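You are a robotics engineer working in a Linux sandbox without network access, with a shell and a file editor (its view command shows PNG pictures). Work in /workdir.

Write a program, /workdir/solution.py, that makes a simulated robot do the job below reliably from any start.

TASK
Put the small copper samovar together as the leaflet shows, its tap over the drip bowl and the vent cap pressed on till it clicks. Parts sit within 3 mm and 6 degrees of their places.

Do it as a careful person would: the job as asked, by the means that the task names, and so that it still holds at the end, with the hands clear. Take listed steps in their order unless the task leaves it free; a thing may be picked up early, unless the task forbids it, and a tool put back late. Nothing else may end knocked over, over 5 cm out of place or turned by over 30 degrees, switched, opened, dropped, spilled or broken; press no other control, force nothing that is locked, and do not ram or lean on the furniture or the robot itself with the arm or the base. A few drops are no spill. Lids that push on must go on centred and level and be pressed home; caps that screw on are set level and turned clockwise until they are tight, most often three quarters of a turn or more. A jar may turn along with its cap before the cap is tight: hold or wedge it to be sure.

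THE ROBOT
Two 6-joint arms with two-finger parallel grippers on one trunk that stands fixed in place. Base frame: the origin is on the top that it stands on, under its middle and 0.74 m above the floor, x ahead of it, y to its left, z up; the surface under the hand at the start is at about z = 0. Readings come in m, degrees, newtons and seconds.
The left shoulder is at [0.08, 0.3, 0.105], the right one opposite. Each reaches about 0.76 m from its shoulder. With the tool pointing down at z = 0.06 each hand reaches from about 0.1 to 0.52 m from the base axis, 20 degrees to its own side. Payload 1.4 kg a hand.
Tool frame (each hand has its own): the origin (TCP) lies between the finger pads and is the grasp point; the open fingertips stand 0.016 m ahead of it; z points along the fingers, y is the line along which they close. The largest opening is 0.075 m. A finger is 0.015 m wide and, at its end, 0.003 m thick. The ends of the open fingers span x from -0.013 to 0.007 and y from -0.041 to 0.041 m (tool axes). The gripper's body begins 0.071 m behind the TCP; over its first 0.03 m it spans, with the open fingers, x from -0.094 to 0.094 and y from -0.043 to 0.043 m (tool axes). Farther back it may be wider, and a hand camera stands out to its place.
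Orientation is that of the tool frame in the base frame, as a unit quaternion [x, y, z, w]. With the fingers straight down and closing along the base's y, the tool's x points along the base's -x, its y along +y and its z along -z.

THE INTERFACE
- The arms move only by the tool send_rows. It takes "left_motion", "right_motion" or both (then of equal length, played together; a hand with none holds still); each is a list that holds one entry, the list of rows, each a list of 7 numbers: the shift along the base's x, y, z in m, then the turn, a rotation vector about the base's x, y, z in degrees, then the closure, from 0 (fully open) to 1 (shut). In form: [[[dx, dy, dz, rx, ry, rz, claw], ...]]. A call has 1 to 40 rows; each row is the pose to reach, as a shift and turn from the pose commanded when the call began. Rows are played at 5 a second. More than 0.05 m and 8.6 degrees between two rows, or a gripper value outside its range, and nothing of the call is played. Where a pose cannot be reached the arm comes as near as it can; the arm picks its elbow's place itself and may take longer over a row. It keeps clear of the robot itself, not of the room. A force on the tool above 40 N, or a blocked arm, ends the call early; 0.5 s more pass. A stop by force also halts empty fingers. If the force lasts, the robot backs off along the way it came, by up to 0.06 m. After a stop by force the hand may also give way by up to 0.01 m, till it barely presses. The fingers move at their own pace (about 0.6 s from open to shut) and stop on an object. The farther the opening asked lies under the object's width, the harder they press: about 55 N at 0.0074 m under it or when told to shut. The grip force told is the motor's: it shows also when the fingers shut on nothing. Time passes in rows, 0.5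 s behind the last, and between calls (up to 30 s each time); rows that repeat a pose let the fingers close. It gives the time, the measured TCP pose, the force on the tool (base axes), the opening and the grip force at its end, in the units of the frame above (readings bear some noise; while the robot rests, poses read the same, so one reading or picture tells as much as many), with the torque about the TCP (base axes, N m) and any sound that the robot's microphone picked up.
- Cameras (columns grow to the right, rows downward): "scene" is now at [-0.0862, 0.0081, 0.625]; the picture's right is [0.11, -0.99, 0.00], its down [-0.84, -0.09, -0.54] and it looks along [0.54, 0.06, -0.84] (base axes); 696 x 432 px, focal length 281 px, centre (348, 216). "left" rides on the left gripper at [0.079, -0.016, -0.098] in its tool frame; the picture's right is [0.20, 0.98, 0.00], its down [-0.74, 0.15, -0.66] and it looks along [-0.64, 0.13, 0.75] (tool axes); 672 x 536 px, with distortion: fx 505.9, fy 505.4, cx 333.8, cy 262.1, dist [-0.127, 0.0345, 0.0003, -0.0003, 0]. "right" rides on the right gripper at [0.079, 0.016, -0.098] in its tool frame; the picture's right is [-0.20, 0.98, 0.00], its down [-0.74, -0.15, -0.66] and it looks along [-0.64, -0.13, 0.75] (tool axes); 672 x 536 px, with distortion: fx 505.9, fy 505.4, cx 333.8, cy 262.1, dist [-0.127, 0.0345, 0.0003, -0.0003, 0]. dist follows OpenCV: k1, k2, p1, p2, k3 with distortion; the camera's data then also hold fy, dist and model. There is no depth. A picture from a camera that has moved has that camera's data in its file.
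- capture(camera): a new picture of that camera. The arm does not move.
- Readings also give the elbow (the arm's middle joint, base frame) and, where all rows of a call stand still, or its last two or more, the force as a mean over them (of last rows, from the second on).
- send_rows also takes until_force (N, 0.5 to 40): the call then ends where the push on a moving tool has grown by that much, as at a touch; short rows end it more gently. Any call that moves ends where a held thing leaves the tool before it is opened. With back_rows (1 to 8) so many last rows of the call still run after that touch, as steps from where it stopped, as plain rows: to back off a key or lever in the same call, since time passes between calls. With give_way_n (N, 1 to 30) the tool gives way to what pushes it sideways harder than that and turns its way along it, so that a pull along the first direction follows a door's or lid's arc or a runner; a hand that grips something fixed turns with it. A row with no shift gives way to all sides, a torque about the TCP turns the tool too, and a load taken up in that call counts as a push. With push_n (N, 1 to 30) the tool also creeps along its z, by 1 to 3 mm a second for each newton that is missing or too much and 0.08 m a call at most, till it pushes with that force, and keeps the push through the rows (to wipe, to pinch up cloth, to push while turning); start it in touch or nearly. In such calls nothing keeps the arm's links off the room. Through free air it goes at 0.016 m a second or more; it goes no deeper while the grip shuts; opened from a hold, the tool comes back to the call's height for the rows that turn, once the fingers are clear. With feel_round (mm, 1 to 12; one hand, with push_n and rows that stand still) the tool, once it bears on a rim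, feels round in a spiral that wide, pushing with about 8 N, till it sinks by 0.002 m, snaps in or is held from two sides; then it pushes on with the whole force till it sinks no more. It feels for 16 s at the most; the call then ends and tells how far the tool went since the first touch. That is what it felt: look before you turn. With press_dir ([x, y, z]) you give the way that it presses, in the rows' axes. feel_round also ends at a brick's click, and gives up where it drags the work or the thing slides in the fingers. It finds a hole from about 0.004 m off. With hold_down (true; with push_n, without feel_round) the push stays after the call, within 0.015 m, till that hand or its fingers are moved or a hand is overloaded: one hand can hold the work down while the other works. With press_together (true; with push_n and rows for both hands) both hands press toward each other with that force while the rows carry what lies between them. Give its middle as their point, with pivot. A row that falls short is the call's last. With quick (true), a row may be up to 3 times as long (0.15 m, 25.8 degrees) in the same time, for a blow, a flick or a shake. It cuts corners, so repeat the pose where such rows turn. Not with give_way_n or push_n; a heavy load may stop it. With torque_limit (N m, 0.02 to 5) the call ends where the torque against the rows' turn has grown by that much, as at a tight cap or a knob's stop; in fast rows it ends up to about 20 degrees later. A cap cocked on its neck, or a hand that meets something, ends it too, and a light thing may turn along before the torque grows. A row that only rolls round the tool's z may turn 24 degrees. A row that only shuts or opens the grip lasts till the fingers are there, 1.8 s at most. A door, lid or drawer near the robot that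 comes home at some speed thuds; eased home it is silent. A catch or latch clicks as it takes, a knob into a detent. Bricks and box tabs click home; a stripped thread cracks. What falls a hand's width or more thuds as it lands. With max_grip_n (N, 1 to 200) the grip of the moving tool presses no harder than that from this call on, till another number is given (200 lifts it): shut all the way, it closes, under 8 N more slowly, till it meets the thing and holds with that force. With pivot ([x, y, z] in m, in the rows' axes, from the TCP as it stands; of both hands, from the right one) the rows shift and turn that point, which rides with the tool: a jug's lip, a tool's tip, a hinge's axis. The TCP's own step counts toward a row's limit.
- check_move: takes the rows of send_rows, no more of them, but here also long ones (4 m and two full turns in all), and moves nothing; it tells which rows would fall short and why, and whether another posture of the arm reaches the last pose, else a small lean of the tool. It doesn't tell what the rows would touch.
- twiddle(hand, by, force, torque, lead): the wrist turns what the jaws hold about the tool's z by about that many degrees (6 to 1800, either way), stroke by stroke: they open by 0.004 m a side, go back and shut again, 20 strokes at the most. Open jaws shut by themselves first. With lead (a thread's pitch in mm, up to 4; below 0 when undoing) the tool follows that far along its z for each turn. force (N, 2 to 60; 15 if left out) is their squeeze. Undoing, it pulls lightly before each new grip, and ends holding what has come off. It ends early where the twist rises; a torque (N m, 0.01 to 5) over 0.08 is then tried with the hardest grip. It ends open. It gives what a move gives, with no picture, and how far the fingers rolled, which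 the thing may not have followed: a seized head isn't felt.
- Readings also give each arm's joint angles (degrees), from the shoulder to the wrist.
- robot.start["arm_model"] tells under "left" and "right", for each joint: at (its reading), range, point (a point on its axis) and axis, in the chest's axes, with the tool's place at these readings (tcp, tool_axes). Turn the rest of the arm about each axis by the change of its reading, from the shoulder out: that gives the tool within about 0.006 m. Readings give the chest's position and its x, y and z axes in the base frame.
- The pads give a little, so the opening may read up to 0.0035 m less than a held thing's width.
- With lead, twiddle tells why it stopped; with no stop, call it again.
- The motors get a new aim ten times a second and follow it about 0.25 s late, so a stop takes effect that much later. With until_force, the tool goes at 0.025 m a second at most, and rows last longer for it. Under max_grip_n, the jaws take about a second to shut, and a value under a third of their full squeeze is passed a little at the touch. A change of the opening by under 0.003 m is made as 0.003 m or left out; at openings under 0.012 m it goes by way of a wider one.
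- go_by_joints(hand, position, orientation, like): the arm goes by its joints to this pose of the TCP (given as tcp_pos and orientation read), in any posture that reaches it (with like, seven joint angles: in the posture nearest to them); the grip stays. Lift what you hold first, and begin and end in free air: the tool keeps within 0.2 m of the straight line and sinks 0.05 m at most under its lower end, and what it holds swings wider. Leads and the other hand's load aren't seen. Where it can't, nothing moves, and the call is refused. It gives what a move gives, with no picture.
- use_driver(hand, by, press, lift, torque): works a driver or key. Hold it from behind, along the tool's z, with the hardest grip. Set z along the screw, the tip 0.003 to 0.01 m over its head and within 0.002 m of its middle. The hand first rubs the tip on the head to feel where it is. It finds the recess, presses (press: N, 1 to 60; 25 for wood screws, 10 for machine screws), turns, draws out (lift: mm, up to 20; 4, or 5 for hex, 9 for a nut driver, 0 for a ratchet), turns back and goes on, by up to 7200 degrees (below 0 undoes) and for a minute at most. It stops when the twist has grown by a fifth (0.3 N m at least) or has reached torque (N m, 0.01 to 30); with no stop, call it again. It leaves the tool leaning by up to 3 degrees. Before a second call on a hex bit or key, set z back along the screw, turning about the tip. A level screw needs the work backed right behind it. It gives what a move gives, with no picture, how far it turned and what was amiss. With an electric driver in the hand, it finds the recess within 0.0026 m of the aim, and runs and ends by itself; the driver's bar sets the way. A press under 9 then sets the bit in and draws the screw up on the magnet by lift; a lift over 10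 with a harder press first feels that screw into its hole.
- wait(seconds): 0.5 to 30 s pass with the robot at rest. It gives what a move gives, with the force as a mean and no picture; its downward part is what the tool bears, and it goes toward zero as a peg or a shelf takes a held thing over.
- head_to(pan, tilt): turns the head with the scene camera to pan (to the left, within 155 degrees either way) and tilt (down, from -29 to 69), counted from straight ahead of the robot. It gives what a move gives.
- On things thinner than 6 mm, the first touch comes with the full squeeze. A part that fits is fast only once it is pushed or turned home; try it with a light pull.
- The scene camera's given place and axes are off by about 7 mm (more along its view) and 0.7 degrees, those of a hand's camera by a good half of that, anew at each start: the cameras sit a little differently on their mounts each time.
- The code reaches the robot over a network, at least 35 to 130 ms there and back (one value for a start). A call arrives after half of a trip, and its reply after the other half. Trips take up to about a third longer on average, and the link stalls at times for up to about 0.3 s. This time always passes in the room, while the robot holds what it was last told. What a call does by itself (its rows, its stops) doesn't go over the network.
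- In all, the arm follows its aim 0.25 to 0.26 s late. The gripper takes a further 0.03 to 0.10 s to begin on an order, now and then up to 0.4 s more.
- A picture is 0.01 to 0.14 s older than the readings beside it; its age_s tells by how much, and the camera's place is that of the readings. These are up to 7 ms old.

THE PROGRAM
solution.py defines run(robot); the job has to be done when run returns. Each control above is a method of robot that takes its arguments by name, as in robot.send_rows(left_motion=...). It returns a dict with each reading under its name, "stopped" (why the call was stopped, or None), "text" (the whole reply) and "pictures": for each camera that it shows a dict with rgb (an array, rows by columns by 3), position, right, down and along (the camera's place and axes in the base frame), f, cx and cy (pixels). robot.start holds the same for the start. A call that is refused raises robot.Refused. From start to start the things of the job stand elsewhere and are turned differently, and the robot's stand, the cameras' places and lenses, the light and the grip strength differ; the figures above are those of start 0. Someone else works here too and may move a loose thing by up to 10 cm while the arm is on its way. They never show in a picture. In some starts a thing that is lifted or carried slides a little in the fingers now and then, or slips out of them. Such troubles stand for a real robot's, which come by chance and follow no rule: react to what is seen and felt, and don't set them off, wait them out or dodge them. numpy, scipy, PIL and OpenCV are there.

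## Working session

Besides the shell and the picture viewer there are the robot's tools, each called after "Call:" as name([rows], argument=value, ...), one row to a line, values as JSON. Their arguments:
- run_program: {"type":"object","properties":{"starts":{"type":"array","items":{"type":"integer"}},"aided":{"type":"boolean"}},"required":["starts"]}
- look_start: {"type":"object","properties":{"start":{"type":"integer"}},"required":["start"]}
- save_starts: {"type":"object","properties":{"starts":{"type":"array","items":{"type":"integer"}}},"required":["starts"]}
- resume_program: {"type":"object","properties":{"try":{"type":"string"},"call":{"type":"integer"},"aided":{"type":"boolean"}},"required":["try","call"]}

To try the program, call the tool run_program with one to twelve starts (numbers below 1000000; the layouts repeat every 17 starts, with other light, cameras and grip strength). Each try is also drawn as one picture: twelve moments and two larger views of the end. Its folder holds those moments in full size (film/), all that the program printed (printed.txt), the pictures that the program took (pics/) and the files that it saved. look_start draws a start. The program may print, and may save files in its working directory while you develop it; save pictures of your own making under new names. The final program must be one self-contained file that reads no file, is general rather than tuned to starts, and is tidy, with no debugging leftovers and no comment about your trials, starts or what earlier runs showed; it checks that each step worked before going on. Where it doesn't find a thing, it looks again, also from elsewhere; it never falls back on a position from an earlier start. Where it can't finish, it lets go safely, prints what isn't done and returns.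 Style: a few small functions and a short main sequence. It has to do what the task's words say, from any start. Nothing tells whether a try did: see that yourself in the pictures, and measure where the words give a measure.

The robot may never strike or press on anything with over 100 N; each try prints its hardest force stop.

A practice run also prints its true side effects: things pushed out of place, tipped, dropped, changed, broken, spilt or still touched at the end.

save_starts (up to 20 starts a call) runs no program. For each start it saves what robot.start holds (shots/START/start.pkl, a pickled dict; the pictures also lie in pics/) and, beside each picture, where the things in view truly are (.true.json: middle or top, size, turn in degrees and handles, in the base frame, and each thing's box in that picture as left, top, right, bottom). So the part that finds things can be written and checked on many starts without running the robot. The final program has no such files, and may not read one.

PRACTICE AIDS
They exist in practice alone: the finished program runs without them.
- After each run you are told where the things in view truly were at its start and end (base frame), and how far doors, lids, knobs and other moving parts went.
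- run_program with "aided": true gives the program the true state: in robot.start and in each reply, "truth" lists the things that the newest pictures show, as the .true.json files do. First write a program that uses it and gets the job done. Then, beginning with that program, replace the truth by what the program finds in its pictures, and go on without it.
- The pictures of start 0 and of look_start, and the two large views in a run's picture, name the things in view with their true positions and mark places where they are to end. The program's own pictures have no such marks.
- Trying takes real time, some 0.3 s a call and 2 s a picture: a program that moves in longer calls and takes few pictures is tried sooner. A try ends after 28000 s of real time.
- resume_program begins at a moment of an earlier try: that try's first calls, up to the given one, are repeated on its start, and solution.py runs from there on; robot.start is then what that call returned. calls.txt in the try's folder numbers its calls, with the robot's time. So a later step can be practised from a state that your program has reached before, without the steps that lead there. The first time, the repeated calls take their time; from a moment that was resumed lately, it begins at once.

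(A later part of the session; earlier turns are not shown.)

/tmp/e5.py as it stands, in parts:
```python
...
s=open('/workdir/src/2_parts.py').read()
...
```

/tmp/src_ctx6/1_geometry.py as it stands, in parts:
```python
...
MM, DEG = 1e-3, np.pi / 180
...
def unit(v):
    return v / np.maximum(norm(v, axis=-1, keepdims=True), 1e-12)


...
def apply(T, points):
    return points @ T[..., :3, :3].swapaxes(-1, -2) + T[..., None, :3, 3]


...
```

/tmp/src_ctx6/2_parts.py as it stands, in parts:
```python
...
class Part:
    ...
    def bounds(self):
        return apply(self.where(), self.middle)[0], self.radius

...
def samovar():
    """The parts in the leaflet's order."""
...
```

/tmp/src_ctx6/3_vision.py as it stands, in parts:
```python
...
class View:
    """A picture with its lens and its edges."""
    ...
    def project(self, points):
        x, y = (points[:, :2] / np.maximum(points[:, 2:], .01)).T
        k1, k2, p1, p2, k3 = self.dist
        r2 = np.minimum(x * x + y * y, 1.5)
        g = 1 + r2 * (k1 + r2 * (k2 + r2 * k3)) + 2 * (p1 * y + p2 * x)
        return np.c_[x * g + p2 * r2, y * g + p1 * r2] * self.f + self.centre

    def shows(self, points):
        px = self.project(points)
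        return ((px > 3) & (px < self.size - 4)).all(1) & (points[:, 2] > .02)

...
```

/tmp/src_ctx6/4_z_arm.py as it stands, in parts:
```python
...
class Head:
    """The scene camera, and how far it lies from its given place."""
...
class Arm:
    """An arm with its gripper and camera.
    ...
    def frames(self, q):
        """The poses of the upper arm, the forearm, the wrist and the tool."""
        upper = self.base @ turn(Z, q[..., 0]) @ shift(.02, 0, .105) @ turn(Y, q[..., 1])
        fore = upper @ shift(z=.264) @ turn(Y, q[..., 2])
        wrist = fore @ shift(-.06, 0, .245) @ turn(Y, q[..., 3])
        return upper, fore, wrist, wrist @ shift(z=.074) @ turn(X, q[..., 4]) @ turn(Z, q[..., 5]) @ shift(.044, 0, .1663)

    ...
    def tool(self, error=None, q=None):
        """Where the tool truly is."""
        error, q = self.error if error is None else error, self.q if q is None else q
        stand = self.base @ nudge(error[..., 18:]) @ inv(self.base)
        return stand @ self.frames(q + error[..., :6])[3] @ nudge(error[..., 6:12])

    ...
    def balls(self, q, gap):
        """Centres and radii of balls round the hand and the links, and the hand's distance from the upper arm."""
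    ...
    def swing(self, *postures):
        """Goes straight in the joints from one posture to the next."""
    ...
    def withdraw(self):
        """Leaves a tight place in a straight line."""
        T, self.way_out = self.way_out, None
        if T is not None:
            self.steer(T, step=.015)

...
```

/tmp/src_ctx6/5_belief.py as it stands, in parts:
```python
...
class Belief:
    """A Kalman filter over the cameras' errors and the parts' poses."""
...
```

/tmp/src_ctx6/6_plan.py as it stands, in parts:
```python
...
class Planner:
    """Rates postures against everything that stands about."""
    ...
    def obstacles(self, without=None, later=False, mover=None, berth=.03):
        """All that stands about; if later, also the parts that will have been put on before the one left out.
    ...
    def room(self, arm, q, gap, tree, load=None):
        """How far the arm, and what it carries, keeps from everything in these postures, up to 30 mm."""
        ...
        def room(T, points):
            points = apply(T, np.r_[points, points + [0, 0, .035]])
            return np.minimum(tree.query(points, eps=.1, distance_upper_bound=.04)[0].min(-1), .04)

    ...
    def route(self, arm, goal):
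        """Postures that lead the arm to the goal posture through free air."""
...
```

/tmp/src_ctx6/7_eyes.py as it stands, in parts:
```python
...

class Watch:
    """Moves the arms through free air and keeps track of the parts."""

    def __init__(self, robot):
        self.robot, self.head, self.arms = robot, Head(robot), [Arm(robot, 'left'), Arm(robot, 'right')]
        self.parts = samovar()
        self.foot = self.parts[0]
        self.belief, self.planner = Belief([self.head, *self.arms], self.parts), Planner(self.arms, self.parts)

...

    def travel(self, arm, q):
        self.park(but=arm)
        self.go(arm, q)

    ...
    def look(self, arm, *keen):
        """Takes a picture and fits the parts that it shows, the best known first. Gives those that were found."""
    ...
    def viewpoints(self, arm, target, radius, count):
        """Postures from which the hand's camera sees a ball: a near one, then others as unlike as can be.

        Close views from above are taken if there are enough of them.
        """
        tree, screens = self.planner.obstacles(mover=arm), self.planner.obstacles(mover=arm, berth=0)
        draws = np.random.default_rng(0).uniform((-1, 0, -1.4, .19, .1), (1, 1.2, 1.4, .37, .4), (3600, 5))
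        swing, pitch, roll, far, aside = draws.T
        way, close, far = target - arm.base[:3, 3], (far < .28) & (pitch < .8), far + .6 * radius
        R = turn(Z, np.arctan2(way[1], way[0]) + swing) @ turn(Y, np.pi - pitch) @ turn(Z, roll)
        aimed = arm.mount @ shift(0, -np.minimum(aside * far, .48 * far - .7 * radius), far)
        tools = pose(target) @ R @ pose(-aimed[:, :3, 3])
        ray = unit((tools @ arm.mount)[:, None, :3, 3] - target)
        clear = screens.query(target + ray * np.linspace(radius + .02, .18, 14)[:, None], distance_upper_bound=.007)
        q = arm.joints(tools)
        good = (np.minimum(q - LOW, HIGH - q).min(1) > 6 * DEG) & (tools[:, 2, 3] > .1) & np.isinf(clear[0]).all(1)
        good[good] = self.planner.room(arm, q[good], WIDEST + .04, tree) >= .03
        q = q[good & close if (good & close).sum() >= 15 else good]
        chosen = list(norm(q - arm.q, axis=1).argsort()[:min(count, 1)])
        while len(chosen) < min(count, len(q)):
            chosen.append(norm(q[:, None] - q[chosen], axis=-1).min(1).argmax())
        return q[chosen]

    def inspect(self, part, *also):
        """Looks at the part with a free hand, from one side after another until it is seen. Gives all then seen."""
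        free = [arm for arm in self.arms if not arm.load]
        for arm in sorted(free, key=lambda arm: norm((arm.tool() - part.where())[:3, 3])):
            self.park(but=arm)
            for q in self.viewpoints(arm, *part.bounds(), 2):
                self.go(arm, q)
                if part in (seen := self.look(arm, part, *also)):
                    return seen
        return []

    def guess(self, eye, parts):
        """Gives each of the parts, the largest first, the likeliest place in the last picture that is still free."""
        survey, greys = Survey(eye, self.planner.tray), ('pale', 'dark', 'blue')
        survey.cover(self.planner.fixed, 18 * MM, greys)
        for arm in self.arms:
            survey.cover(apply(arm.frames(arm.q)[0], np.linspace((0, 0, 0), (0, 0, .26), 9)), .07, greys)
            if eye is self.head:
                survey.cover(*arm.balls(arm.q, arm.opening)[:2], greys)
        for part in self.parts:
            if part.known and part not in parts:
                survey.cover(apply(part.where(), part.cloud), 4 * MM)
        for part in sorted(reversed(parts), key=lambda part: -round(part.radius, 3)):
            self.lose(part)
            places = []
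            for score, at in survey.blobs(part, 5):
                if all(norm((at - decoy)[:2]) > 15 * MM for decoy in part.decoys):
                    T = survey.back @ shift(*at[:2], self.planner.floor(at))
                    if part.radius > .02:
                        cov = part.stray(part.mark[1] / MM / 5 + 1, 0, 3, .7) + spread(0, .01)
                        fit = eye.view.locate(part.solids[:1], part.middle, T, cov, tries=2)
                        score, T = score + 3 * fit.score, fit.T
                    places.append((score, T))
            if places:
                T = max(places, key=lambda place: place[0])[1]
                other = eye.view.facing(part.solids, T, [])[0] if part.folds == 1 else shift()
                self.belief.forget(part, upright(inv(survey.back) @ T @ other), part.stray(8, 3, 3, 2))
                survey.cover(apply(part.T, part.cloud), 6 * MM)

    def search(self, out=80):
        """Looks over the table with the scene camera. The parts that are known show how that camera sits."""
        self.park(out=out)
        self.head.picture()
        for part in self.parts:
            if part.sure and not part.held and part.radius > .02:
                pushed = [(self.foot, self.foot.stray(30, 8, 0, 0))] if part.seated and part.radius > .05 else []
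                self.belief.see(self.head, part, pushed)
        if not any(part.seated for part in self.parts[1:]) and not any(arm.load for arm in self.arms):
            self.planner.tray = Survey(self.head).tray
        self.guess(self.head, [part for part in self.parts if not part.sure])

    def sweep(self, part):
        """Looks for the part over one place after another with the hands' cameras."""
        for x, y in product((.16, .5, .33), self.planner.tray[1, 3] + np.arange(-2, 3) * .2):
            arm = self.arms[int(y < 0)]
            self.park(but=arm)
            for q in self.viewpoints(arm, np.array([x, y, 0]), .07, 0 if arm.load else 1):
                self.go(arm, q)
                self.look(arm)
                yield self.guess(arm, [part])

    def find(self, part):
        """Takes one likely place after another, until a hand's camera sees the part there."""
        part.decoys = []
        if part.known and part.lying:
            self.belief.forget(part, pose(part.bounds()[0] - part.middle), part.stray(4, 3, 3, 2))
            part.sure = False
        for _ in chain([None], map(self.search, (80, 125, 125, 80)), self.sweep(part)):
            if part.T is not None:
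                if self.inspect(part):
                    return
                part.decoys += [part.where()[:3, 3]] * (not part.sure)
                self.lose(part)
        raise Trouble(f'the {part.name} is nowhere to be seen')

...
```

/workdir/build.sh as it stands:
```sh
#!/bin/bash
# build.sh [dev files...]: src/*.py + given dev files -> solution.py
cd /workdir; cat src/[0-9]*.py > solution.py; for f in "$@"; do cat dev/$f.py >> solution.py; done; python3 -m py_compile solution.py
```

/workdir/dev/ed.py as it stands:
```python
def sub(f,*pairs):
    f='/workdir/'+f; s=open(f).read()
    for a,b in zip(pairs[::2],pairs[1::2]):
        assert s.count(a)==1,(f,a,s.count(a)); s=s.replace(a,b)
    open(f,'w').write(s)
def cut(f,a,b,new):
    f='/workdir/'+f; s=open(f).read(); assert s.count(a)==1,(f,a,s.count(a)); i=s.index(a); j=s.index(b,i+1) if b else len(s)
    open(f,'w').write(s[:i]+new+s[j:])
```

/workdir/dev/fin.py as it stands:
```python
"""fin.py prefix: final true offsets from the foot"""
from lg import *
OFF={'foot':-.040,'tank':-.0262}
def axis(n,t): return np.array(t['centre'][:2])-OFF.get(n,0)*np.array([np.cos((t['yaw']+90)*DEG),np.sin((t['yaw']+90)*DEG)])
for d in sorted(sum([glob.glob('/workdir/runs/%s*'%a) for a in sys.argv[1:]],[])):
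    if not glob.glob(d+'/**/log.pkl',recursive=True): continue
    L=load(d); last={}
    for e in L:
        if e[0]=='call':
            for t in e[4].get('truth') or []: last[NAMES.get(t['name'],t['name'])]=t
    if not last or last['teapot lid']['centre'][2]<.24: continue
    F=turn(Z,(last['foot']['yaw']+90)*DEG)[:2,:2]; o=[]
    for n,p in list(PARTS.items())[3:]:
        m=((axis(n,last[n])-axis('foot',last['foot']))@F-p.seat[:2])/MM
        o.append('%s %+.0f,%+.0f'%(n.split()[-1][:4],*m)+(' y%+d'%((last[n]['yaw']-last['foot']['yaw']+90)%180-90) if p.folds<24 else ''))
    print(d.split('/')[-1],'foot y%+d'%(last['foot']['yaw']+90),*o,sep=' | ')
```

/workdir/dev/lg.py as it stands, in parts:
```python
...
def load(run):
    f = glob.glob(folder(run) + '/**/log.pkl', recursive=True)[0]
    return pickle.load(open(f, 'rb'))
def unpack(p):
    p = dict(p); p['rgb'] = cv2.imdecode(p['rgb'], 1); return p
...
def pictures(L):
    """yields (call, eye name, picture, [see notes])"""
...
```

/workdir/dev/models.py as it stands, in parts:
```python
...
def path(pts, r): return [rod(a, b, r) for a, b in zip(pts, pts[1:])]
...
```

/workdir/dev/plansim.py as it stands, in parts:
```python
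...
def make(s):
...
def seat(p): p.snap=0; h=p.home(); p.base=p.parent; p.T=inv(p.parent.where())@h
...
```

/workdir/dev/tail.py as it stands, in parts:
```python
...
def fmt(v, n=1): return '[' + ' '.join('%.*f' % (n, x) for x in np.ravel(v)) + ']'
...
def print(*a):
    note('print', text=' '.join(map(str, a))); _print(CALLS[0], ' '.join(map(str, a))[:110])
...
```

Call:
run_program(starts=[61,64,56,52,54,66], aided=true)

```text
start 61: the program ran to its end; ended at 758 s after 386 calls; force stops 0; side effects: none; picture: runs/026_start61/film.png
truly, at the start (base frame, m): iron grate middle [0.139, 0.195, 0.012], turned 1.0 degrees; brass drip bowl middle [0.214, 0.311, 0.019], turned 57.0 degrees; copper samovar tank middle [0.391, 0.267, 0.07], turned -99.0 degrees; brass tap key middle [0.511, -0.016, 0.022], turned -127.0 degrees; copper samovar lid middle [0.41, -0.08, 0.02], turned -90.0 degrees; brass crown middle [0.461, -0.211, 0.024], turned 149.0 degrees; small white teapot middle [0.295, -0.155, 0.034], turned -90.0 degrees; steel tea infuser middle [0.084, 0.095, 0.02], turned -118.0 degrees; small teapot lid middle [0.296, -0.267, 0.016], turned -59.0 degrees; brass vent cap middle [0.45, 0.131, 0.015], turned 125.0 degrees; samovar foot middle [0.31, 0.06, 0.028], turned -90.0 degrees; green tray middle [0.33, 0.06, 0.01], turned -90.0 degrees; samovar leaflet middle [0.646, 0.061, 0.193], turned -87.0 degrees
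truly, at the end (base frame, m): brass drip bowl middle [0.242, 0.061, 0.024], turned -33.0 degrees; copper samovar tank middle [0.324, 0.06, 0.104], turned -90.0 degrees; brass tap key middle [0.266, 0.059, 0.094], turned -91.0 degrees; copper samovar lid middle [0.351, 0.06, 0.138], turned -91.0 degrees; brass crown middle [0.349, 0.06, 0.166], turned -165.0 degrees; small white teapot middle [0.35, 0.06, 0.204], turned -91.0 degrees; steel tea infuser middle [0.351, 0.06, 0.222], turned -166.0 degrees; small teapot lid middle [0.351, 0.061, 0.248], turned 29.0 degrees; brass vent cap middle [0.394, 0.059, 0.143], turned 140.0 degrees
386 The samovar is put together.
386 calls 386 cpu 204 clock 757.9

start 64: the program ran to its end; ended at 720 s after 390 calls; force stops 0; side effects: none; picture: runs/026_start64/film.png
truly, at the start (base frame, m): iron grate middle [0.159, 0.168, 0.012], turned 13.0 degrees; brass drip bowl middle [0.274, 0.279, 0.019], turned 100.0 degrees; copper samovar tank middle [0.429, 0.3, 0.07], turned -90.0 degrees; brass tap key middle [0.401, -0.128, 0.028], turned 58.0 degrees; copper samovar lid middle [0.46, -0.03, 0.02], turned -90.0 degrees; brass crown middle [0.46, -0.271, 0.018], turned -145.0 degrees; small white teapot middle [0.165, -0.174, 0.028], turned -34.0 degrees; steel tea infuser middle [0.149, 0.251, 0.02], turned 142.0 degrees; small teapot lid middle [0.169, 0.028, 0.013], turned 44.0 degrees; brass vent cap middle [0.307, -0.108, 0.015], turned 65.0 degrees; samovar foot middle [0.36, 0.11, 0.028], turned -90.0 degrees; green tray middle [0.38, 0.11, 0.01], turned -90.0 degrees; samovar leaflet middle [0.688, 0.115, 0.193], turned -90.0 degrees
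truly, at the end (base frame, m): brass drip bowl middle [0.291, 0.11, 0.024], turned 55.0 degrees; copper samovar tank middle [0.374, 0.11, 0.104], turned -89.0 degrees; brass tap key middle [0.317, 0.109, 0.094], turned 89.0 degrees; copper samovar lid middle [0.401, 0.109, 0.138], turned -91.0 degrees; brass crown middle [0.4, 0.11, 0.166], turned -100.0 degrees; small white teapot middle [0.4, 0.111, 0.204], turned -92.0 degrees; steel tea infuser middle [0.4, 0.111, 0.222], turned 66.0 degrees; small teapot lid middle [0.4, 0.111, 0.248], turned 74.0 degrees; brass vent cap middle [0.444, 0.109, 0.143], turned 124.0 degrees
390 The samovar is put together.
390 calls 390 cpu 163 clock 720.2

start 56: the program ran to its end; ended at 785 s after 428 calls; force stops 0; side effects: none; picture: runs/026_start56/film.png
truly, at the start (base frame, m): iron grate middle [0.178, -0.183, 0.012], turned -57.0 degrees; brass drip bowl middle [0.269, 0.297, 0.019], turned -141.0 degrees; copper samovar tank middle [0.454, 0.239, 0.07], turned -100.0 degrees; brass tap key middle [0.437, -0.383, 0.022], turned 150.0 degrees; copper samovar lid middle [0.46, -0.13, 0.02], turned -90.0 degrees; brass crown middle [0.534, -0.343, 0.018], turned -93.0 degrees; small white teapot middle [0.353, -0.271, 0.034], turned 88.0 degrees; steel tea infuser middle [0.137, 0.13, 0.02], turned 68.0 degrees; small teapot lid middle [0.27, -0.177, 0.019], turned -60.0 degrees; brass vent cap middle [0.335, -0.082, 0.015], turned -156.0 degrees; samovar foot middle [0.36, 0.01, 0.028], turned -90.0 degrees; green tray middle [0.38, 0.01, 0.01], turned -90.0 degrees; samovar leaflet middle [0.702, -0.017, 0.193], turned -88.0 degrees
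truly, at the end (base frame, m): brass drip bowl middle [0.291, 0.01, 0.024], turned 158.0 degrees; copper samovar tank middle [0.374, 0.01, 0.104], turned -90.0 degrees; brass tap key middle [0.317, 0.009, 0.094], turned -90.0 degrees; copper samovar lid middle [0.402, 0.01, 0.138], turned -91.0 degrees; brass crown middle [0.4, 0.01, 0.166], turned -48.0 degrees; small white teapot middle [0.401, 0.01, 0.204], turned -90.0 degrees; steel tea infuser middle [0.401, 0.011, 0.222], turned 23.0 degrees; small teapot lid middle [0.401, 0.011, 0.248], turned -45.0 degrees; brass vent cap middle [0.445, 0.009, 0.143], turned -109.0 degrees
91 Trying again: the grate met something on the way in.
428 The samovar is put together.
428 calls 428 cpu 183 clock 785.4

start 52: the program ran to its end; ended at 649 s after 374 calls; force stops 0; side effects: none; picture: runs/026_start52/film.png
truly, at the start (base frame, m): iron grate middle [0.264, 0.155, 0.018], turned 70.0 degrees; brass drip bowl middle [0.251, 0.243, 0.019], turned 138.0 degrees; copper samovar tank middle [0.432, 0.193, 0.07], turned 81.0 degrees; brass tap key middle [0.141, 0.135, 0.022], turned 115.0 degrees; copper samovar lid middle [0.46, -0.13, 0.02], turned -90.0 degrees; brass crown middle [0.506, -0.248, 0.024], turned 109.0 degrees; small white teapot middle [0.375, -0.27, 0.034], turned -90.0 degrees; steel tea infuser middle [0.149, 0.054, 0.02], turned 139.0 degrees; small teapot lid middle [0.198, -0.107, 0.016], turned -43.0 degrees; brass vent cap middle [0.365, -0.139, 0.015], turned -121.0 degrees; samovar foot middle [0.36, 0.01, 0.028], turned -90.0 degrees; green tray middle [0.38, 0.01, 0.01], turned -90.0 degrees; samovar leaflet middle [0.702, 0.021, 0.193], turned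 -89.0 degrees
truly, at the end (base frame, m): brass drip bowl middle [0.292, 0.011, 0.024], turned 79.0 degrees; copper samovar tank middle [0.374, 0.01, 0.104], turned -90.0 degrees; brass tap key middle [0.316, 0.01, 0.094], turned 91.0 degrees; copper samovar lid middle [0.401, 0.01, 0.138], turned -91.0 degrees; brass crown middle [0.4, 0.009, 0.166], turned 154.0 degrees; small white teapot middle [0.401, 0.008, 0.204], turned -91.0 degrees; steel tea infuser middle [0.401, 0.009, 0.222], turned 109.0 degrees; small teapot lid middle [0.401, 0.009, 0.248], turned 3.0 degrees; brass vent cap middle [0.444, 0.009, 0.143], turned -60.0 degrees
374 The samovar is put together.
374 calls 374 cpu 172 clock 648.6

start 54: the program ran to its end; ended at 2553 s after 1205 calls; force stops 0; side effects: none; picture: runs/026_start54/film.png
truly, at the start (base frame, m): iron grate middle [0.439, -0.043, 0.018], turned 56.0 degrees; brass drip bowl middle [0.12, -0.068, 0.013], turned -91.0 degrees; copper samovar tank middle [0.442, 0.091, 0.07], turned -92.0 degrees; copper samovar lid middle [0.46, -0.33, 0.02], turned -90.0 degrees; brass crown middle [0.481, -0.454, 0.024], turned -54.0 degrees; small white teapot middle [0.335, -0.567, 0.028], turned 54.0 degrees; steel tea infuser middle [0.308, -0.056, 0.026], turned -41.0 degrees; small teapot lid middle [0.112, -0.452, 0.013], turned 101.0 degrees; brass vent cap middle [0.144, -0.121, 0.009], turned 89.0 degrees; samovar foot middle [0.36, -0.19, 0.028], turned -90.0 degrees; green tray middle [0.38, -0.19, 0.01], turned -90.0 degrees; samovar leaflet middle [0.7, -0.185, 0.193], turned -89.0 degrees; brass weight of 500 g middle [0.25, 0.6, 0.039], turned 90.0 degrees
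truly, at the end (base frame, m): brass drip bowl middle [0.291, -0.19, 0.024], turned -135.0 degrees; copper samovar tank middle [0.374, -0.19, 0.104], turned -91.0 degrees; brass tap key middle [0.316, -0.189, 0.094], turned 90.0 degrees; copper samovar lid middle [0.401, -0.19, 0.138], turned -91.0 degrees; brass crown middle [0.4, -0.191, 0.166], turned -24.0 degrees; small white teapot middle [0.399, -0.191, 0.204], turned -90.0 degrees; steel tea infuser middle [0.398, -0.19, 0.222], turned -69.0 degrees; brass weight of 500 g middle [0.25, 0.6, 0.039], turned 90.0 degrees; brass weight of 200 g middle [0.25, 0.658, 0.031], turned 90.0 degrees
507 Trying again: the teapot lid is nowhere to be seen.
571 Trying again: the teapot lid is nowhere to be seen.
634 Trying again: the teapot lid is nowhere to be seen.
697 Trying again: the teapot lid is nowhere to be seen.
761 Trying again: the teapot lid is nowhere to be seen.
825 Trying again: the teapot lid is nowhere to be seen.
889 Trying again: the teapot lid is nowhere to be seen.
952 Trying again: the teapot lid is nowhere to be seen.
1016 Trying again: the teapot lid is nowhere to be seen.
1076 Trying again: the teapot lid is nowhere to be seen.
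1140 Trying again: the teapot lid is nowhere to be seen.
1203 Trying again: the teapot lid is nowhere to be seen.
1203 Stopped: the teapot lid could not be put in its place.
1205 Not in place: teapot lid.
1205 calls 1205 cpu 411 clock 2553.4

start 66: the program ran to its end; ended at 1002 s after 503 calls; force stops 0; side effects: none; picture: runs/026_start66/film.png
truly, at the start (base frame, m): iron grate middle [0.161, 0.168, 0.012], turned -102.0 degrees; brass drip bowl middle [0.334, 0.339, 0.019], turned -10.0 degrees; copper samovar tank middle [0.475, 0.362, 0.07], turned 95.0 degrees; brass tap key middle [0.151, 0.246, 0.022], turned 142.0 degrees; copper samovar lid middle [0.387, -0.035, 0.02], turned 88.0 degrees; brass crown middle [0.337, -0.285, 0.018], turned 146.0 degrees; small white teapot middle [0.16, 0.002, 0.028], turned 107.0 degrees; steel tea infuser middle [0.476, 0.234, 0.026], turned -178.0 degrees; small teapot lid middle [0.437, -0.265, 0.013], turned -166.0 degrees; brass vent cap middle [0.365, -0.181, 0.015], turned 41.0 degrees; samovar foot middle [0.36, 0.11, 0.028], turned -90.0 degrees; green tray middle [0.38, 0.11, 0.01], turned -90.0 degrees; samovar leaflet middle [0.692, 0.101, 0.193], turned -91.0 degrees
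truly, at the end (base frame, m): brass drip bowl middle [0.292, 0.111, 0.024], turned -55.0 degrees; copper samovar tank middle [0.374, 0.111, 0.104], turned -91.0 degrees; brass tap key middle [0.317, 0.112, 0.094], turned 89.0 degrees; copper samovar lid middle [0.402, 0.11, 0.138], turned -91.0 degrees; brass crown middle [0.4, 0.111, 0.166], turned -170.0 degrees; small white teapot middle [0.4, 0.111, 0.204], turned -90.0 degrees; steel tea infuser middle [0.4, 0.11, 0.222], turned -164.0 degrees; small teapot lid middle [0.4, 0.11, 0.248], turned -107.0 degrees
252 Trying again: stopped in row 5 (left hand): the held thing left the tool; the commanded pose is now the measur
503 The samovar is put together.
503 calls 503 cpu 278 clock 1002.2
```

```bash
cd /workdir; export OMP_NUM_THREADS=1; python3 dev/rep.py 026 | cut -c1-250; python3 dev/fin.py 026; python3 - <<'E'
import sys; sys.path.insert(0,'dev')
from lg import *
L=load('026_start54'); ims=[]; P=np.array([[.112,-.452,.015]]); s=[]
for c,eye,p,notes in pictures(L):
    if c>135: break
    pic=unpack(p); v=View(pic); x=apply(inv(v.T),P)
    if v.shows(x)[0]:
        u=v.project(x)[0]; r=60 if eye=='scene' else 120
        im=cv2.resize(cv2.getRectSubPix(pic['rgb'][...,::-1].copy(),(2*r,2*r),tuple(map(float,u))),(240,240)); cv2.putText(im,'%d %s'%(c,eye),(5,20),0,.6,(0,0,255),2); ims.append(im)
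        s.append((c,eye[0],[(n['moved'][:1],round(n['fit'][0],2)) for n in notes if n['part']=='teapot lid']))
print(s); ims=ims[:14]; ims+=[ims[0]*0]*(-len(ims)%7)
cv2.imwrite('/tmp/v.png',np.vstack([np.hstack(ims[i:i+7]) for i in range(0,len(ims),7)]))
E
```

```text
026_start52 L1 calls 374 regrips {'tank': 2} 256:snap(vent cap) 
     374:The samovar is put together.
026_start54 L3 calls 1205 regrips {'teapot': 2} 340:snap(vent cap) | OFF teapot lid[-288 -262 -235] y0 t0
     507:teapot lid is nowhere to be seen. 571:teapot lid is nowhere to be seen. 634:teapot lid is nowhere to be seen. 697:teapot lid is nowhere to be seen. 761:teapot lid is nowhere to be seen. 825:teapot lid is nowhere to be seen. 889:teapot lid is
026_start56 L5 calls 428 regrips {'teapot': 2} 286:snap(vent cap) 
     91:grate met something on the way in. 428:The samovar is put together.
026_start61 L10 calls 386 regrips {'vent cap': 2} 256:snap(vent cap) 
     386:The samovar is put together.
026_start64 L13 calls 390 regrips {'infuser': 2} 235:snap(vent cap) 
     390:The samovar is put together.
026_start66 L15 calls 503 regrips {'tank': 2, 'tap key': 2, 'lid': 3, 'teapot': 2, 'teapot lid': 2} 332:snap(vent cap) 
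     252:STOP stopped in row 5 (left hand): the held t 252:Trying again: stopped in row 5 (left hand): the held thing l 422:[infuser moved 3 during infuser] 503:The samovar is put together.
026_start52 | foot y+0 | tank +0,+0 y+0 | key +0,+0 y+1 | lid +1,+0 y-1 | cap +1,-1 | crow +0,-1 | teap +1,-2 y-1 | infu +1,-1 | lid +1,-1
026_start56 | foot y+0 | tank +0,+0 y+0 | key +1,-1 y+0 | lid +2,+0 y-1 | cap +2,-1 | crow +0,+0 | teap +1,+0 y+0 | infu +1,+1 | lid +1,+1
026_start61 | foot y+0 | tank +0,+0 y+0 | key +0,-1 y-1 | lid +1,+0 y-1 | cap +1,-1 | crow -1,+0 | teap +0,+0 y-1 | infu +1,+0 | lid +1,+1
026_start64 | foot y+0 | tank +0,+0 y+1 | key +1,-1 y-1 | lid +1,-1 y-1 | cap +1,-1 | crow +0,+0 | teap +0,+1 y-2 | infu +0,+1 | lid +0,+1
026_start66 | foot y+0 | tank +0,+1 y-1 | key +1,+2 y-1 | lid +2,+0 y-1 | cap +2,+0 | crow +0,+1 | teap +0,+1 y+0 | infu +0,+0 | lid +0,+0
[(0, 's', []), (8, 's', []), (16, 'l', []), (18, 'l', []), (35, 's', []), (44, 'r', []), (49, 'l', []), (54, 's', []), (57, 's', []), (62, 'l', []), (64, 'l', []), (72, 's', []), (75, 's', []), (76, 's', []), (79, 's', []), (85, 'l', []), (98, 'l', [('M', np.float64(0.3))])]
```

View /tmp/v.png

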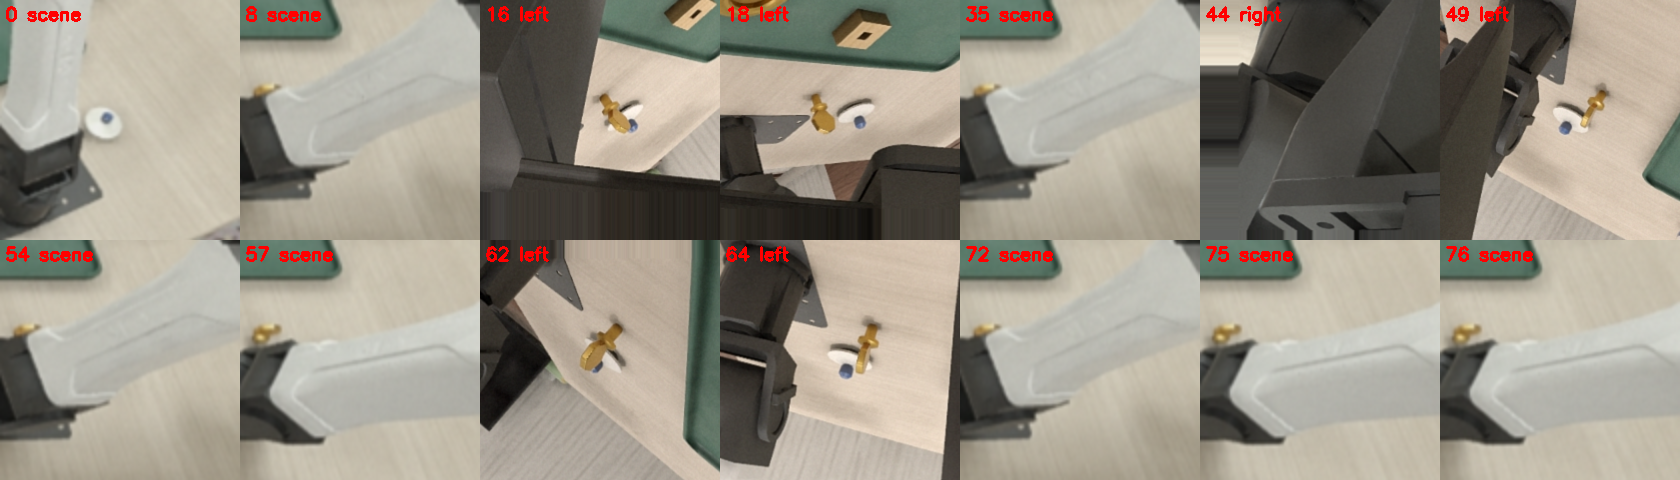

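```bash
cd /workdir; cat > /tmp/t7.py <<'E'
import sys; sys.path.insert(0,'/workdir/dev')
from plansim import *
job=make(3); eye=np.array([-.086,.008,.625])
G=np.array([(x,y,.015) for x in np.arange(.04,.6,.01) for y in np.arange(-.68,.0,.01)])
def shadow(q):
    a=job.arms[1]; c,r,_=a.balls(q,.07); up=apply(a.frames(q)[0],np.linspace((0,0,0),(0,0,.26),12)); c=np.r_[c,up,np.linspace((.06,-.3,0),(.06,-.3,.12),5)]; r=np.r_[r,[.05]*17]
    d=unit(G-eye); t=(c-eye)@d.T; return ((norm(c-eye,axis=1)[:,None]**2-t**2)<r[:,None]**2).any(0)
def P(*a): return np.array([-a[0],*a[1:],0,0])*DEG
A=shadow(P(80,8,70,75)); print('A',A.sum())
for B in ((125,8,70,75),(10,-35,85,75),(30,-35,85,75),(0,-45,90,70),(80,-35,85,75),(20,30,50,75),(10,-20,70,75),(140,30,50,70),(140,45,45,50)):
    s=shadow(P(*B)); print(B,s.sum(),(s&A).sum(),fmt(job.arms[1].tool(q=P(*B))[:3,3],2),fmt(G[s&A].max(0),2),fmt(G[s&A].min(0),2))
for x,y in product((.16,.5,.33),job.planner.tray[1,3]+np.arange(-2,3)*.2):
    print('%.2f %.2f'%(x,y),[len(job.viewpoints(a,np.array([x,y,0]),.07,1)) for a in job.arms],end=' | ')
E
OMP_NUM_THREADS=1 python3 /tmp/t7.py
```

```text
A 642
(125, 8, 70, 75) 610 503 [-0.14 -0.59 0.24] [0.25 -0.24 0.01] [0.04 -0.68 0.01]
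(10, -35, 85, 75) 528 271 [0.25 -0.33 0.35] [0.32 -0.24 0.01] [0.04 -0.68 0.01]
(30, -35, 85, 75) 562 378 [0.22 -0.39 0.35] [0.32 -0.24 0.01] [0.04 -0.68 0.01]
(0, -45, 90, 70) 530 279 [0.22 -0.30 0.37] [0.32 -0.24 0.01] [0.04 -0.68 0.01]
(80, -35, 85, 75) 1162 510 [0.09 -0.49 0.35] [0.32 -0.24 0.01] [0.04 -0.68 0.01]
(20, 30, 50, 75) 888 323 [0.48 -0.45 0.20] [0.32 -0.24 0.01] [0.04 -0.68 0.01]
(10, -20, 70, 75) 636 483 [0.31 -0.34 0.38] [0.20 -0.24 0.01] [0.04 -0.68 0.01]
(140, 30, 50, 70) 383 271 [-0.30 -0.60 0.21] [0.15 -0.24 0.01] [0.04 -0.63 0.01]
(140, 45, 45, 50) 288 226 [-0.38 -0.67 0.14] [0.15 -0.24 0.01] [0.04 -0.54 0.01]
0.16 -0.59 [0, 1] | 0.16 -0.39 [1, 0] | 0.16 -0.19 [1, 0] | 0.16 0.01 [1, 1] | 0.16 0.21 [0, 1] | 0.50 -0.59 [0, 1] | 0.50 -0.39 [1, 1] | 0.50 -0.19 [1, 1] | 0.50 0.01 [1, 1] | 0.50 0.21 [1, 1] | 0.33 -0.59 [1, 1] | 0.33 -0.39 [1, 1] | 0.33 -0.19 [1, 1] | 0.33 0.01 [1, 1] | 0.33 0.21 [1, 1] | 
```

```bash
cd /workdir; python3 - <<'E'
import sys; sys.path.insert(0,'dev')
from ed import *
cut('src/7_eyes.py','class Watch:','    def travel(self','''ASIDE, RAISED = np.array([(80, 8, 70, 75, 0, 0), (10, -35, 85, 75, 0, 0)]) * DEG


class Watch:
    """Moves the arms through free air and keeps track of the parts."""

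    def __init__(self, robot):
        self.robot, self.head, self.arms = robot, Head(robot), [Arm(robot, 'left'), Arm(robot, 'right')]
        self.parts, self.chance = samovar(), np.random.default_rng(0)
        self.foot = self.parts[0]
        self.belief, self.planner = Belief([self.head, *self.arms], self.parts), Planner(self.arms, self.parts)

    @staticmethod
    def parking(arm, posture=ASIDE):
        return posture * (-arm.side, 1, 1, 1, 1, 1)

    def go(self, arm, q):
        arm.withdraw()
        if abs(arm.q - q).max() > 3 * DEG:
            arm.swing(*self.planner.route(arm, q))

    def park(self, but=None, posture=ASIDE):
        for arm in self.arms:
            if arm is not but and not arm.load:
                self.go(arm, self.parking(arm, posture))

''')
cut('src/7_eyes.py','    def inspect(self','    def guess(self','''    def visit(self, target, radius, count):
        """Takes each free hand, the nearer first, to that many viewpoints."""
        for arm in sorted(self.arms, key=lambda arm: norm(arm.tool()[:3, 3] - target)):
            if not arm.load:
                self.park(but=arm)
                for q in self.viewpoints(arm, target, radius, count):
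                    self.go(arm, q)
                    yield arm

    def inspect(self, part, *also):
        """Looks at the part from one side after another until it is seen. Gives all that are then seen."""
        for arm in self.visit(*part.bounds(), 2):
            if part in (seen := self.look(arm, part, *also)):
                return seen
        return []

''')
cut('src/7_eyes.py','    def sweep(self','    def find(self','''    def sweep(self, part):
        """Looks for the part over one place after another with the hands' cameras."""
        for x, y in product((.15, .5, .33), self.planner.tray[1, 3] + np.arange(-2, 3) * .2):
            if arm := next(self.visit(np.array([x, y, 0]), .07, 1), None):
                self.look(arm)
                yield self.guess(arm, [part])

''')
sub('src/7_eyes.py','def search(self, out=80):','def search(self, posture=ASIDE):','self.park(out=out)','self.park(posture=posture)','(80, 125, 125, 80)','(ASIDE, RAISED, RAISED, ASIDE)',
 'np.random.default_rng(0).uniform((-1, 0','self.chance.uniform((-1, 0')
E
export OMP_NUM_THREADS=1;  python3 dev/lg.py 026_start56 all 76 108 | grep -v "facing" | grep "grate\|play\|foot\|lower" | cut -c1-165 | head -60
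```

```text
76  play l tool [173.6 -180.1 22.2] lag [-2.0 1.7 2.3] [0.0 0.8 0.2] F [0.3 0.5 2.3] open 25.2 
77  play l tool [173.7 -180.3 22.1] lag [-1.3 1.5 1.1] [0.0 0.8 0.2] F [-0.9 1.1 1.8] open 25.2 
78  play l tool [173.3 -180.4 22.4] lag [-0.9 1.1 0.3] [-0.1 0.7 0.1] F [-1.0 3.3 -1.1] open 25.2 
79  play l tool [172.6 -180.6 22.5] lag [-1.7 0.9 0.4] [-0.0 0.6 0.3] F [-1.7 4.5 -0.1] open 11.5 
80  play l tool [173.5 -182.1 80.5] lag [-0.9 -0.5 -1.6] [-0.4 0.4 0.2] F [-1.3 7.3 -4.0] open 11.5 load [174.5 -186.0 58.0] tilt 0.4
81  see l grate HELD ok 0.72/0.73 inn [0.7 -1.6 -0.1] [-0 -0 -0]  e-t [-3.8 -1.2 -0.3] tilt 0/0
81 >put grate
82  play l tool [391.2 15.1 88.9] lag [-0.4 1.9 -3.5] [0.6 0.6 0.5] F [6.9 -4.8 1.5] open 11.5 load [394.6 11.8 66.6] tilt 0.8
82 >line_up grate
83  see l foot  ok 0.67/0.68 inn [0.3 -0.1 0.8] [-0 -0 0]  e-t [-4.4 -1.0 -0.2] tilt 0/0 yaw -0/0
83  see l grate HELD ok 0.69/0.69 inn [0.1 -0.3 -0.1] [-0 0 -0]  e-t [-3.0 -1.6 -0.8] tilt 1/1
84  play l tool [391.4 13.4 86.0] lag [-0.5 2.1 -3.1] [0.9 0.8 0.7] F [5.0 -4.2 -0.1] open 11.5 load [394.9 10.0 63.5] tilt 0.3
85  see l foot  ok 0.67/0.68 inn [-0.5 -0.9 0.2] [-0 -0 0]  e-t [-4.5 -0.7 -0.1] tilt 0/0 yaw -0/0
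85  see l grate HELD ok 0.67/0.67 inn [0.0 -0.1 -0.1] [-0 0 -0]  e-t [-3.3 -1.6 -0.6] tilt 0/0
86  play l tool [391.3 13.2 79.1] lag [-0.8 2.0 -3.7] [0.7 0.7 0.3] F [6.6 -6.1 0.6] open 11.5 load [394.9 9.5 56.5] tilt 0.2
87  play l tool [391.8 13.1 75.6] lag [-0.6 1.9 -3.8] [0.5 0.7 0.4] F [5.6 -5.1 0.9] open 11.5 load [395.5 9.4 53.1] tilt 0.3
87 >lower grate
88  play l tool [391.2 13.8 70.9] lag [-1.1 2.4 -3.5] [0.5 0.7 0.4] F [6.9 -5.6 0.7] open 11.5 load [394.8 10.1 48.4] tilt 0.3
89  play l tool [391.4 13.0 68.2] lag [-1.1 1.9 -1.2] [0.3 0.4 0.4] F [4.1 -3.2 0.9] open 11.5 load [395.2 9.2 45.7] tilt 0.7
90  play l tool [391.8 13.1 62.9] lag [-0.8 1.7 -1.5] [0.4 0.3 0.4] F [3.6 -3.9 1.8] open 11.5 load [395.6 9.3 40.4] tilt 0.7
91  play l tool [391.3 13.0 59.7] lag [-1.1 1.4 0.3] [0.4 0.3 0.4] F [1.8 -1.3 2.4] open 11.5 load [395.1 9.2 37.2] tilt 0.7
91 <lower 0.009014533475858382
91 print {'text': 'Trying again: the grate met something on the way in.'}
92  play l tool [394.1 13.6 89.8] lag [1.5 0.0 1.3] [-0.4 -0.7 -0.0] F [-7.3 5.6 -3.4] open 11.5 load [397.8 9.9 67.2] tilt 0.4
92 >put grate
92 >line_up grate
93  see l foot  ok 0.46/0.66 inn [1.7 1.0 -0.5] [0 0 -1] MOVED e-t [-2.7 0.8 -0.2] tilt 0/0 yaw -1/0
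93  see l grate HELD ok 0.68/0.69 inn [0.0 -0.1 -0.1] [0 0 -0]  e-t [-1.3 -1.0 -1.5] tilt 0/0
94  play l tool [390.9 15.5 85.7] lag [-0.8 1.0 1.3] [0.1 0.2 0.3] F [0.3 0.3 1.4] open 11.5 load [394.2 12.0 63.1] tilt 0.7
95  see l foot  ok 0.66/0.67 inn [-0.8 -0.2 -0.8] [0 -0 -0]  e-t [-2.4 -1.5 -0.2] tilt 0/0 yaw -1/0
95  see l grate HELD ok 0.68/0.68 inn [-0.0 -0.0 -0.1] [0 0 -0]  e-t [-2.6 -3.1 -1.2] tilt 1/1
96  play l tool [392.4 13.9 77.4] lag [-1.7 2.8 -1.0] [0.4 0.6 0.3] F [3.0 -3.3 1.1] open 11.5 load [395.8 10.4 55.0] tilt 0.4
97  play l tool [393.2 12.4 76.2] lag [-1.9 3.2 -0.4] [0.4 0.4 0.2] F [-5.4 5.7 -2.9] open 11.5 load [396.6 8.8 53.8] tilt 0.4
97 >lower grate
98  play l tool [393.8 11.6 72.6] lag [-1.4 2.7 1.1] [0.2 0.1 0.2] F [0.0 -0.5 2.4] open 11.5 load [397.4 8.0 50.2] tilt 0.1
99  play l tool [393.0 11.3 66.9] lag [-1.9 2.1 0.4] [0.3 0.2 0.1] F [0.8 -1.6 2.2] open 11.5 load [396.5 7.7 44.5] tilt 0.1
100  play l tool [394.3 11.1 63.6] lag [-0.8 1.5 2.1] [0.1 0.2 0.1] F [-1.3 0.0 2.1] open 11.5 load [397.8 7.4 41.2] tilt 0.1
101  play l tool [393.5 12.1 57.0] lag [-1.0 1.9 0.5] [0.2 0.1 0.2] F [1.3 -2.0 2.4] open 11.5 load [397.0 8.5 34.6] tilt 0.1
102  play l tool [393.7 12.2 52.4] lag [-0.7 1.9 0.9] [0.1 0.2 0.2] F [-0.7 -0.9 2.9] open 11.5 load [397.2 8.5 30.0] tilt 0.1
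103  play l tool [393.6 12.4 51.3] lag [-0.5 2.2 1.8] [0.1 0.2 0.2] F [-0.5 -0.1 1.4] open 11.5 load [397.2 8.7 28.9] tilt 0.1
104  play l tool [392.9 11.3 50.0] lag [-1.0 1.3 2.5] [0.1 0.0 0.0] F [-0.2 0.1 5.0] open 11.5 load [396.5 7.6 27.6] tilt 0.2
104 <lower -0.0005560056286456928
105  play l tool [392.8 11.4 48.6] lag [-1.1 1.4 1.1] [0.1 0.2 0.1] F [-2.8 1.6 2.0] open 22.4 
106  play l tool [379.2 25.6 107.4] lag [0.8 -0.5 -2.4] [0.1 0.2 0.3] F [-0.5 -0.7 -3.3] open 22.4 
107  see l foot  ok 0.75 inn [0.4 0.3 0.7] [-0 -0 0]  e-t [-2.6 -0.7 -0.1] tilt 0/0 yaw -1/0
107  see l grate  ok 0.63/0.63 inn [0.3 1.0 -0.1] [-0 0 -0]  e-t [-2.2 -2.5 -1.0] tilt 0/0
108  play l tool [241.8 288.2 92.7] lag [0.6 -0.1 0.4] [-0.4 0.2 -0.8] F [2.4 -1.3 2.0] open 66.9 
```

```bash
cd /workdir; ./build.sh tail; rm -rf /tmp/src_ctx6; cp -r src /tmp/src_ctx6; cat > /tmp/t8.py <<'E'
import sys; sys.path.insert(0,'/workdir/dev')
from plansim import *
for s in (3,12):
    job=make(s); pl=job.planner
    for o in job.parts[1:]:
        if o.T is not None: seat(o)
    for a in job.arms:
        r=pl.route(a,job.parking(a,RAISED)); print(len(r),pl.room(a,job.parking(a,RAISED),.075,pl.obstacles(mover=a))); a.q=r[-1]
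    for a in job.arms: r=pl.route(a,job.parking(a)); a.q=r[-1]; print(len(r))
E
OMP_NUM_THREADS=1 python3 /tmp/t8.py | tr '\n' '|'; du -sh runs; df -h /workdir | tail -1
```

```text
1 0.02888816868919608|1 0.0286969921103363|1|1|1 0.02888816868919608|1 0.0286969921103363|1|1|4.4G	runs
/dev/vda        252G  6.0G   76G   8% /
```

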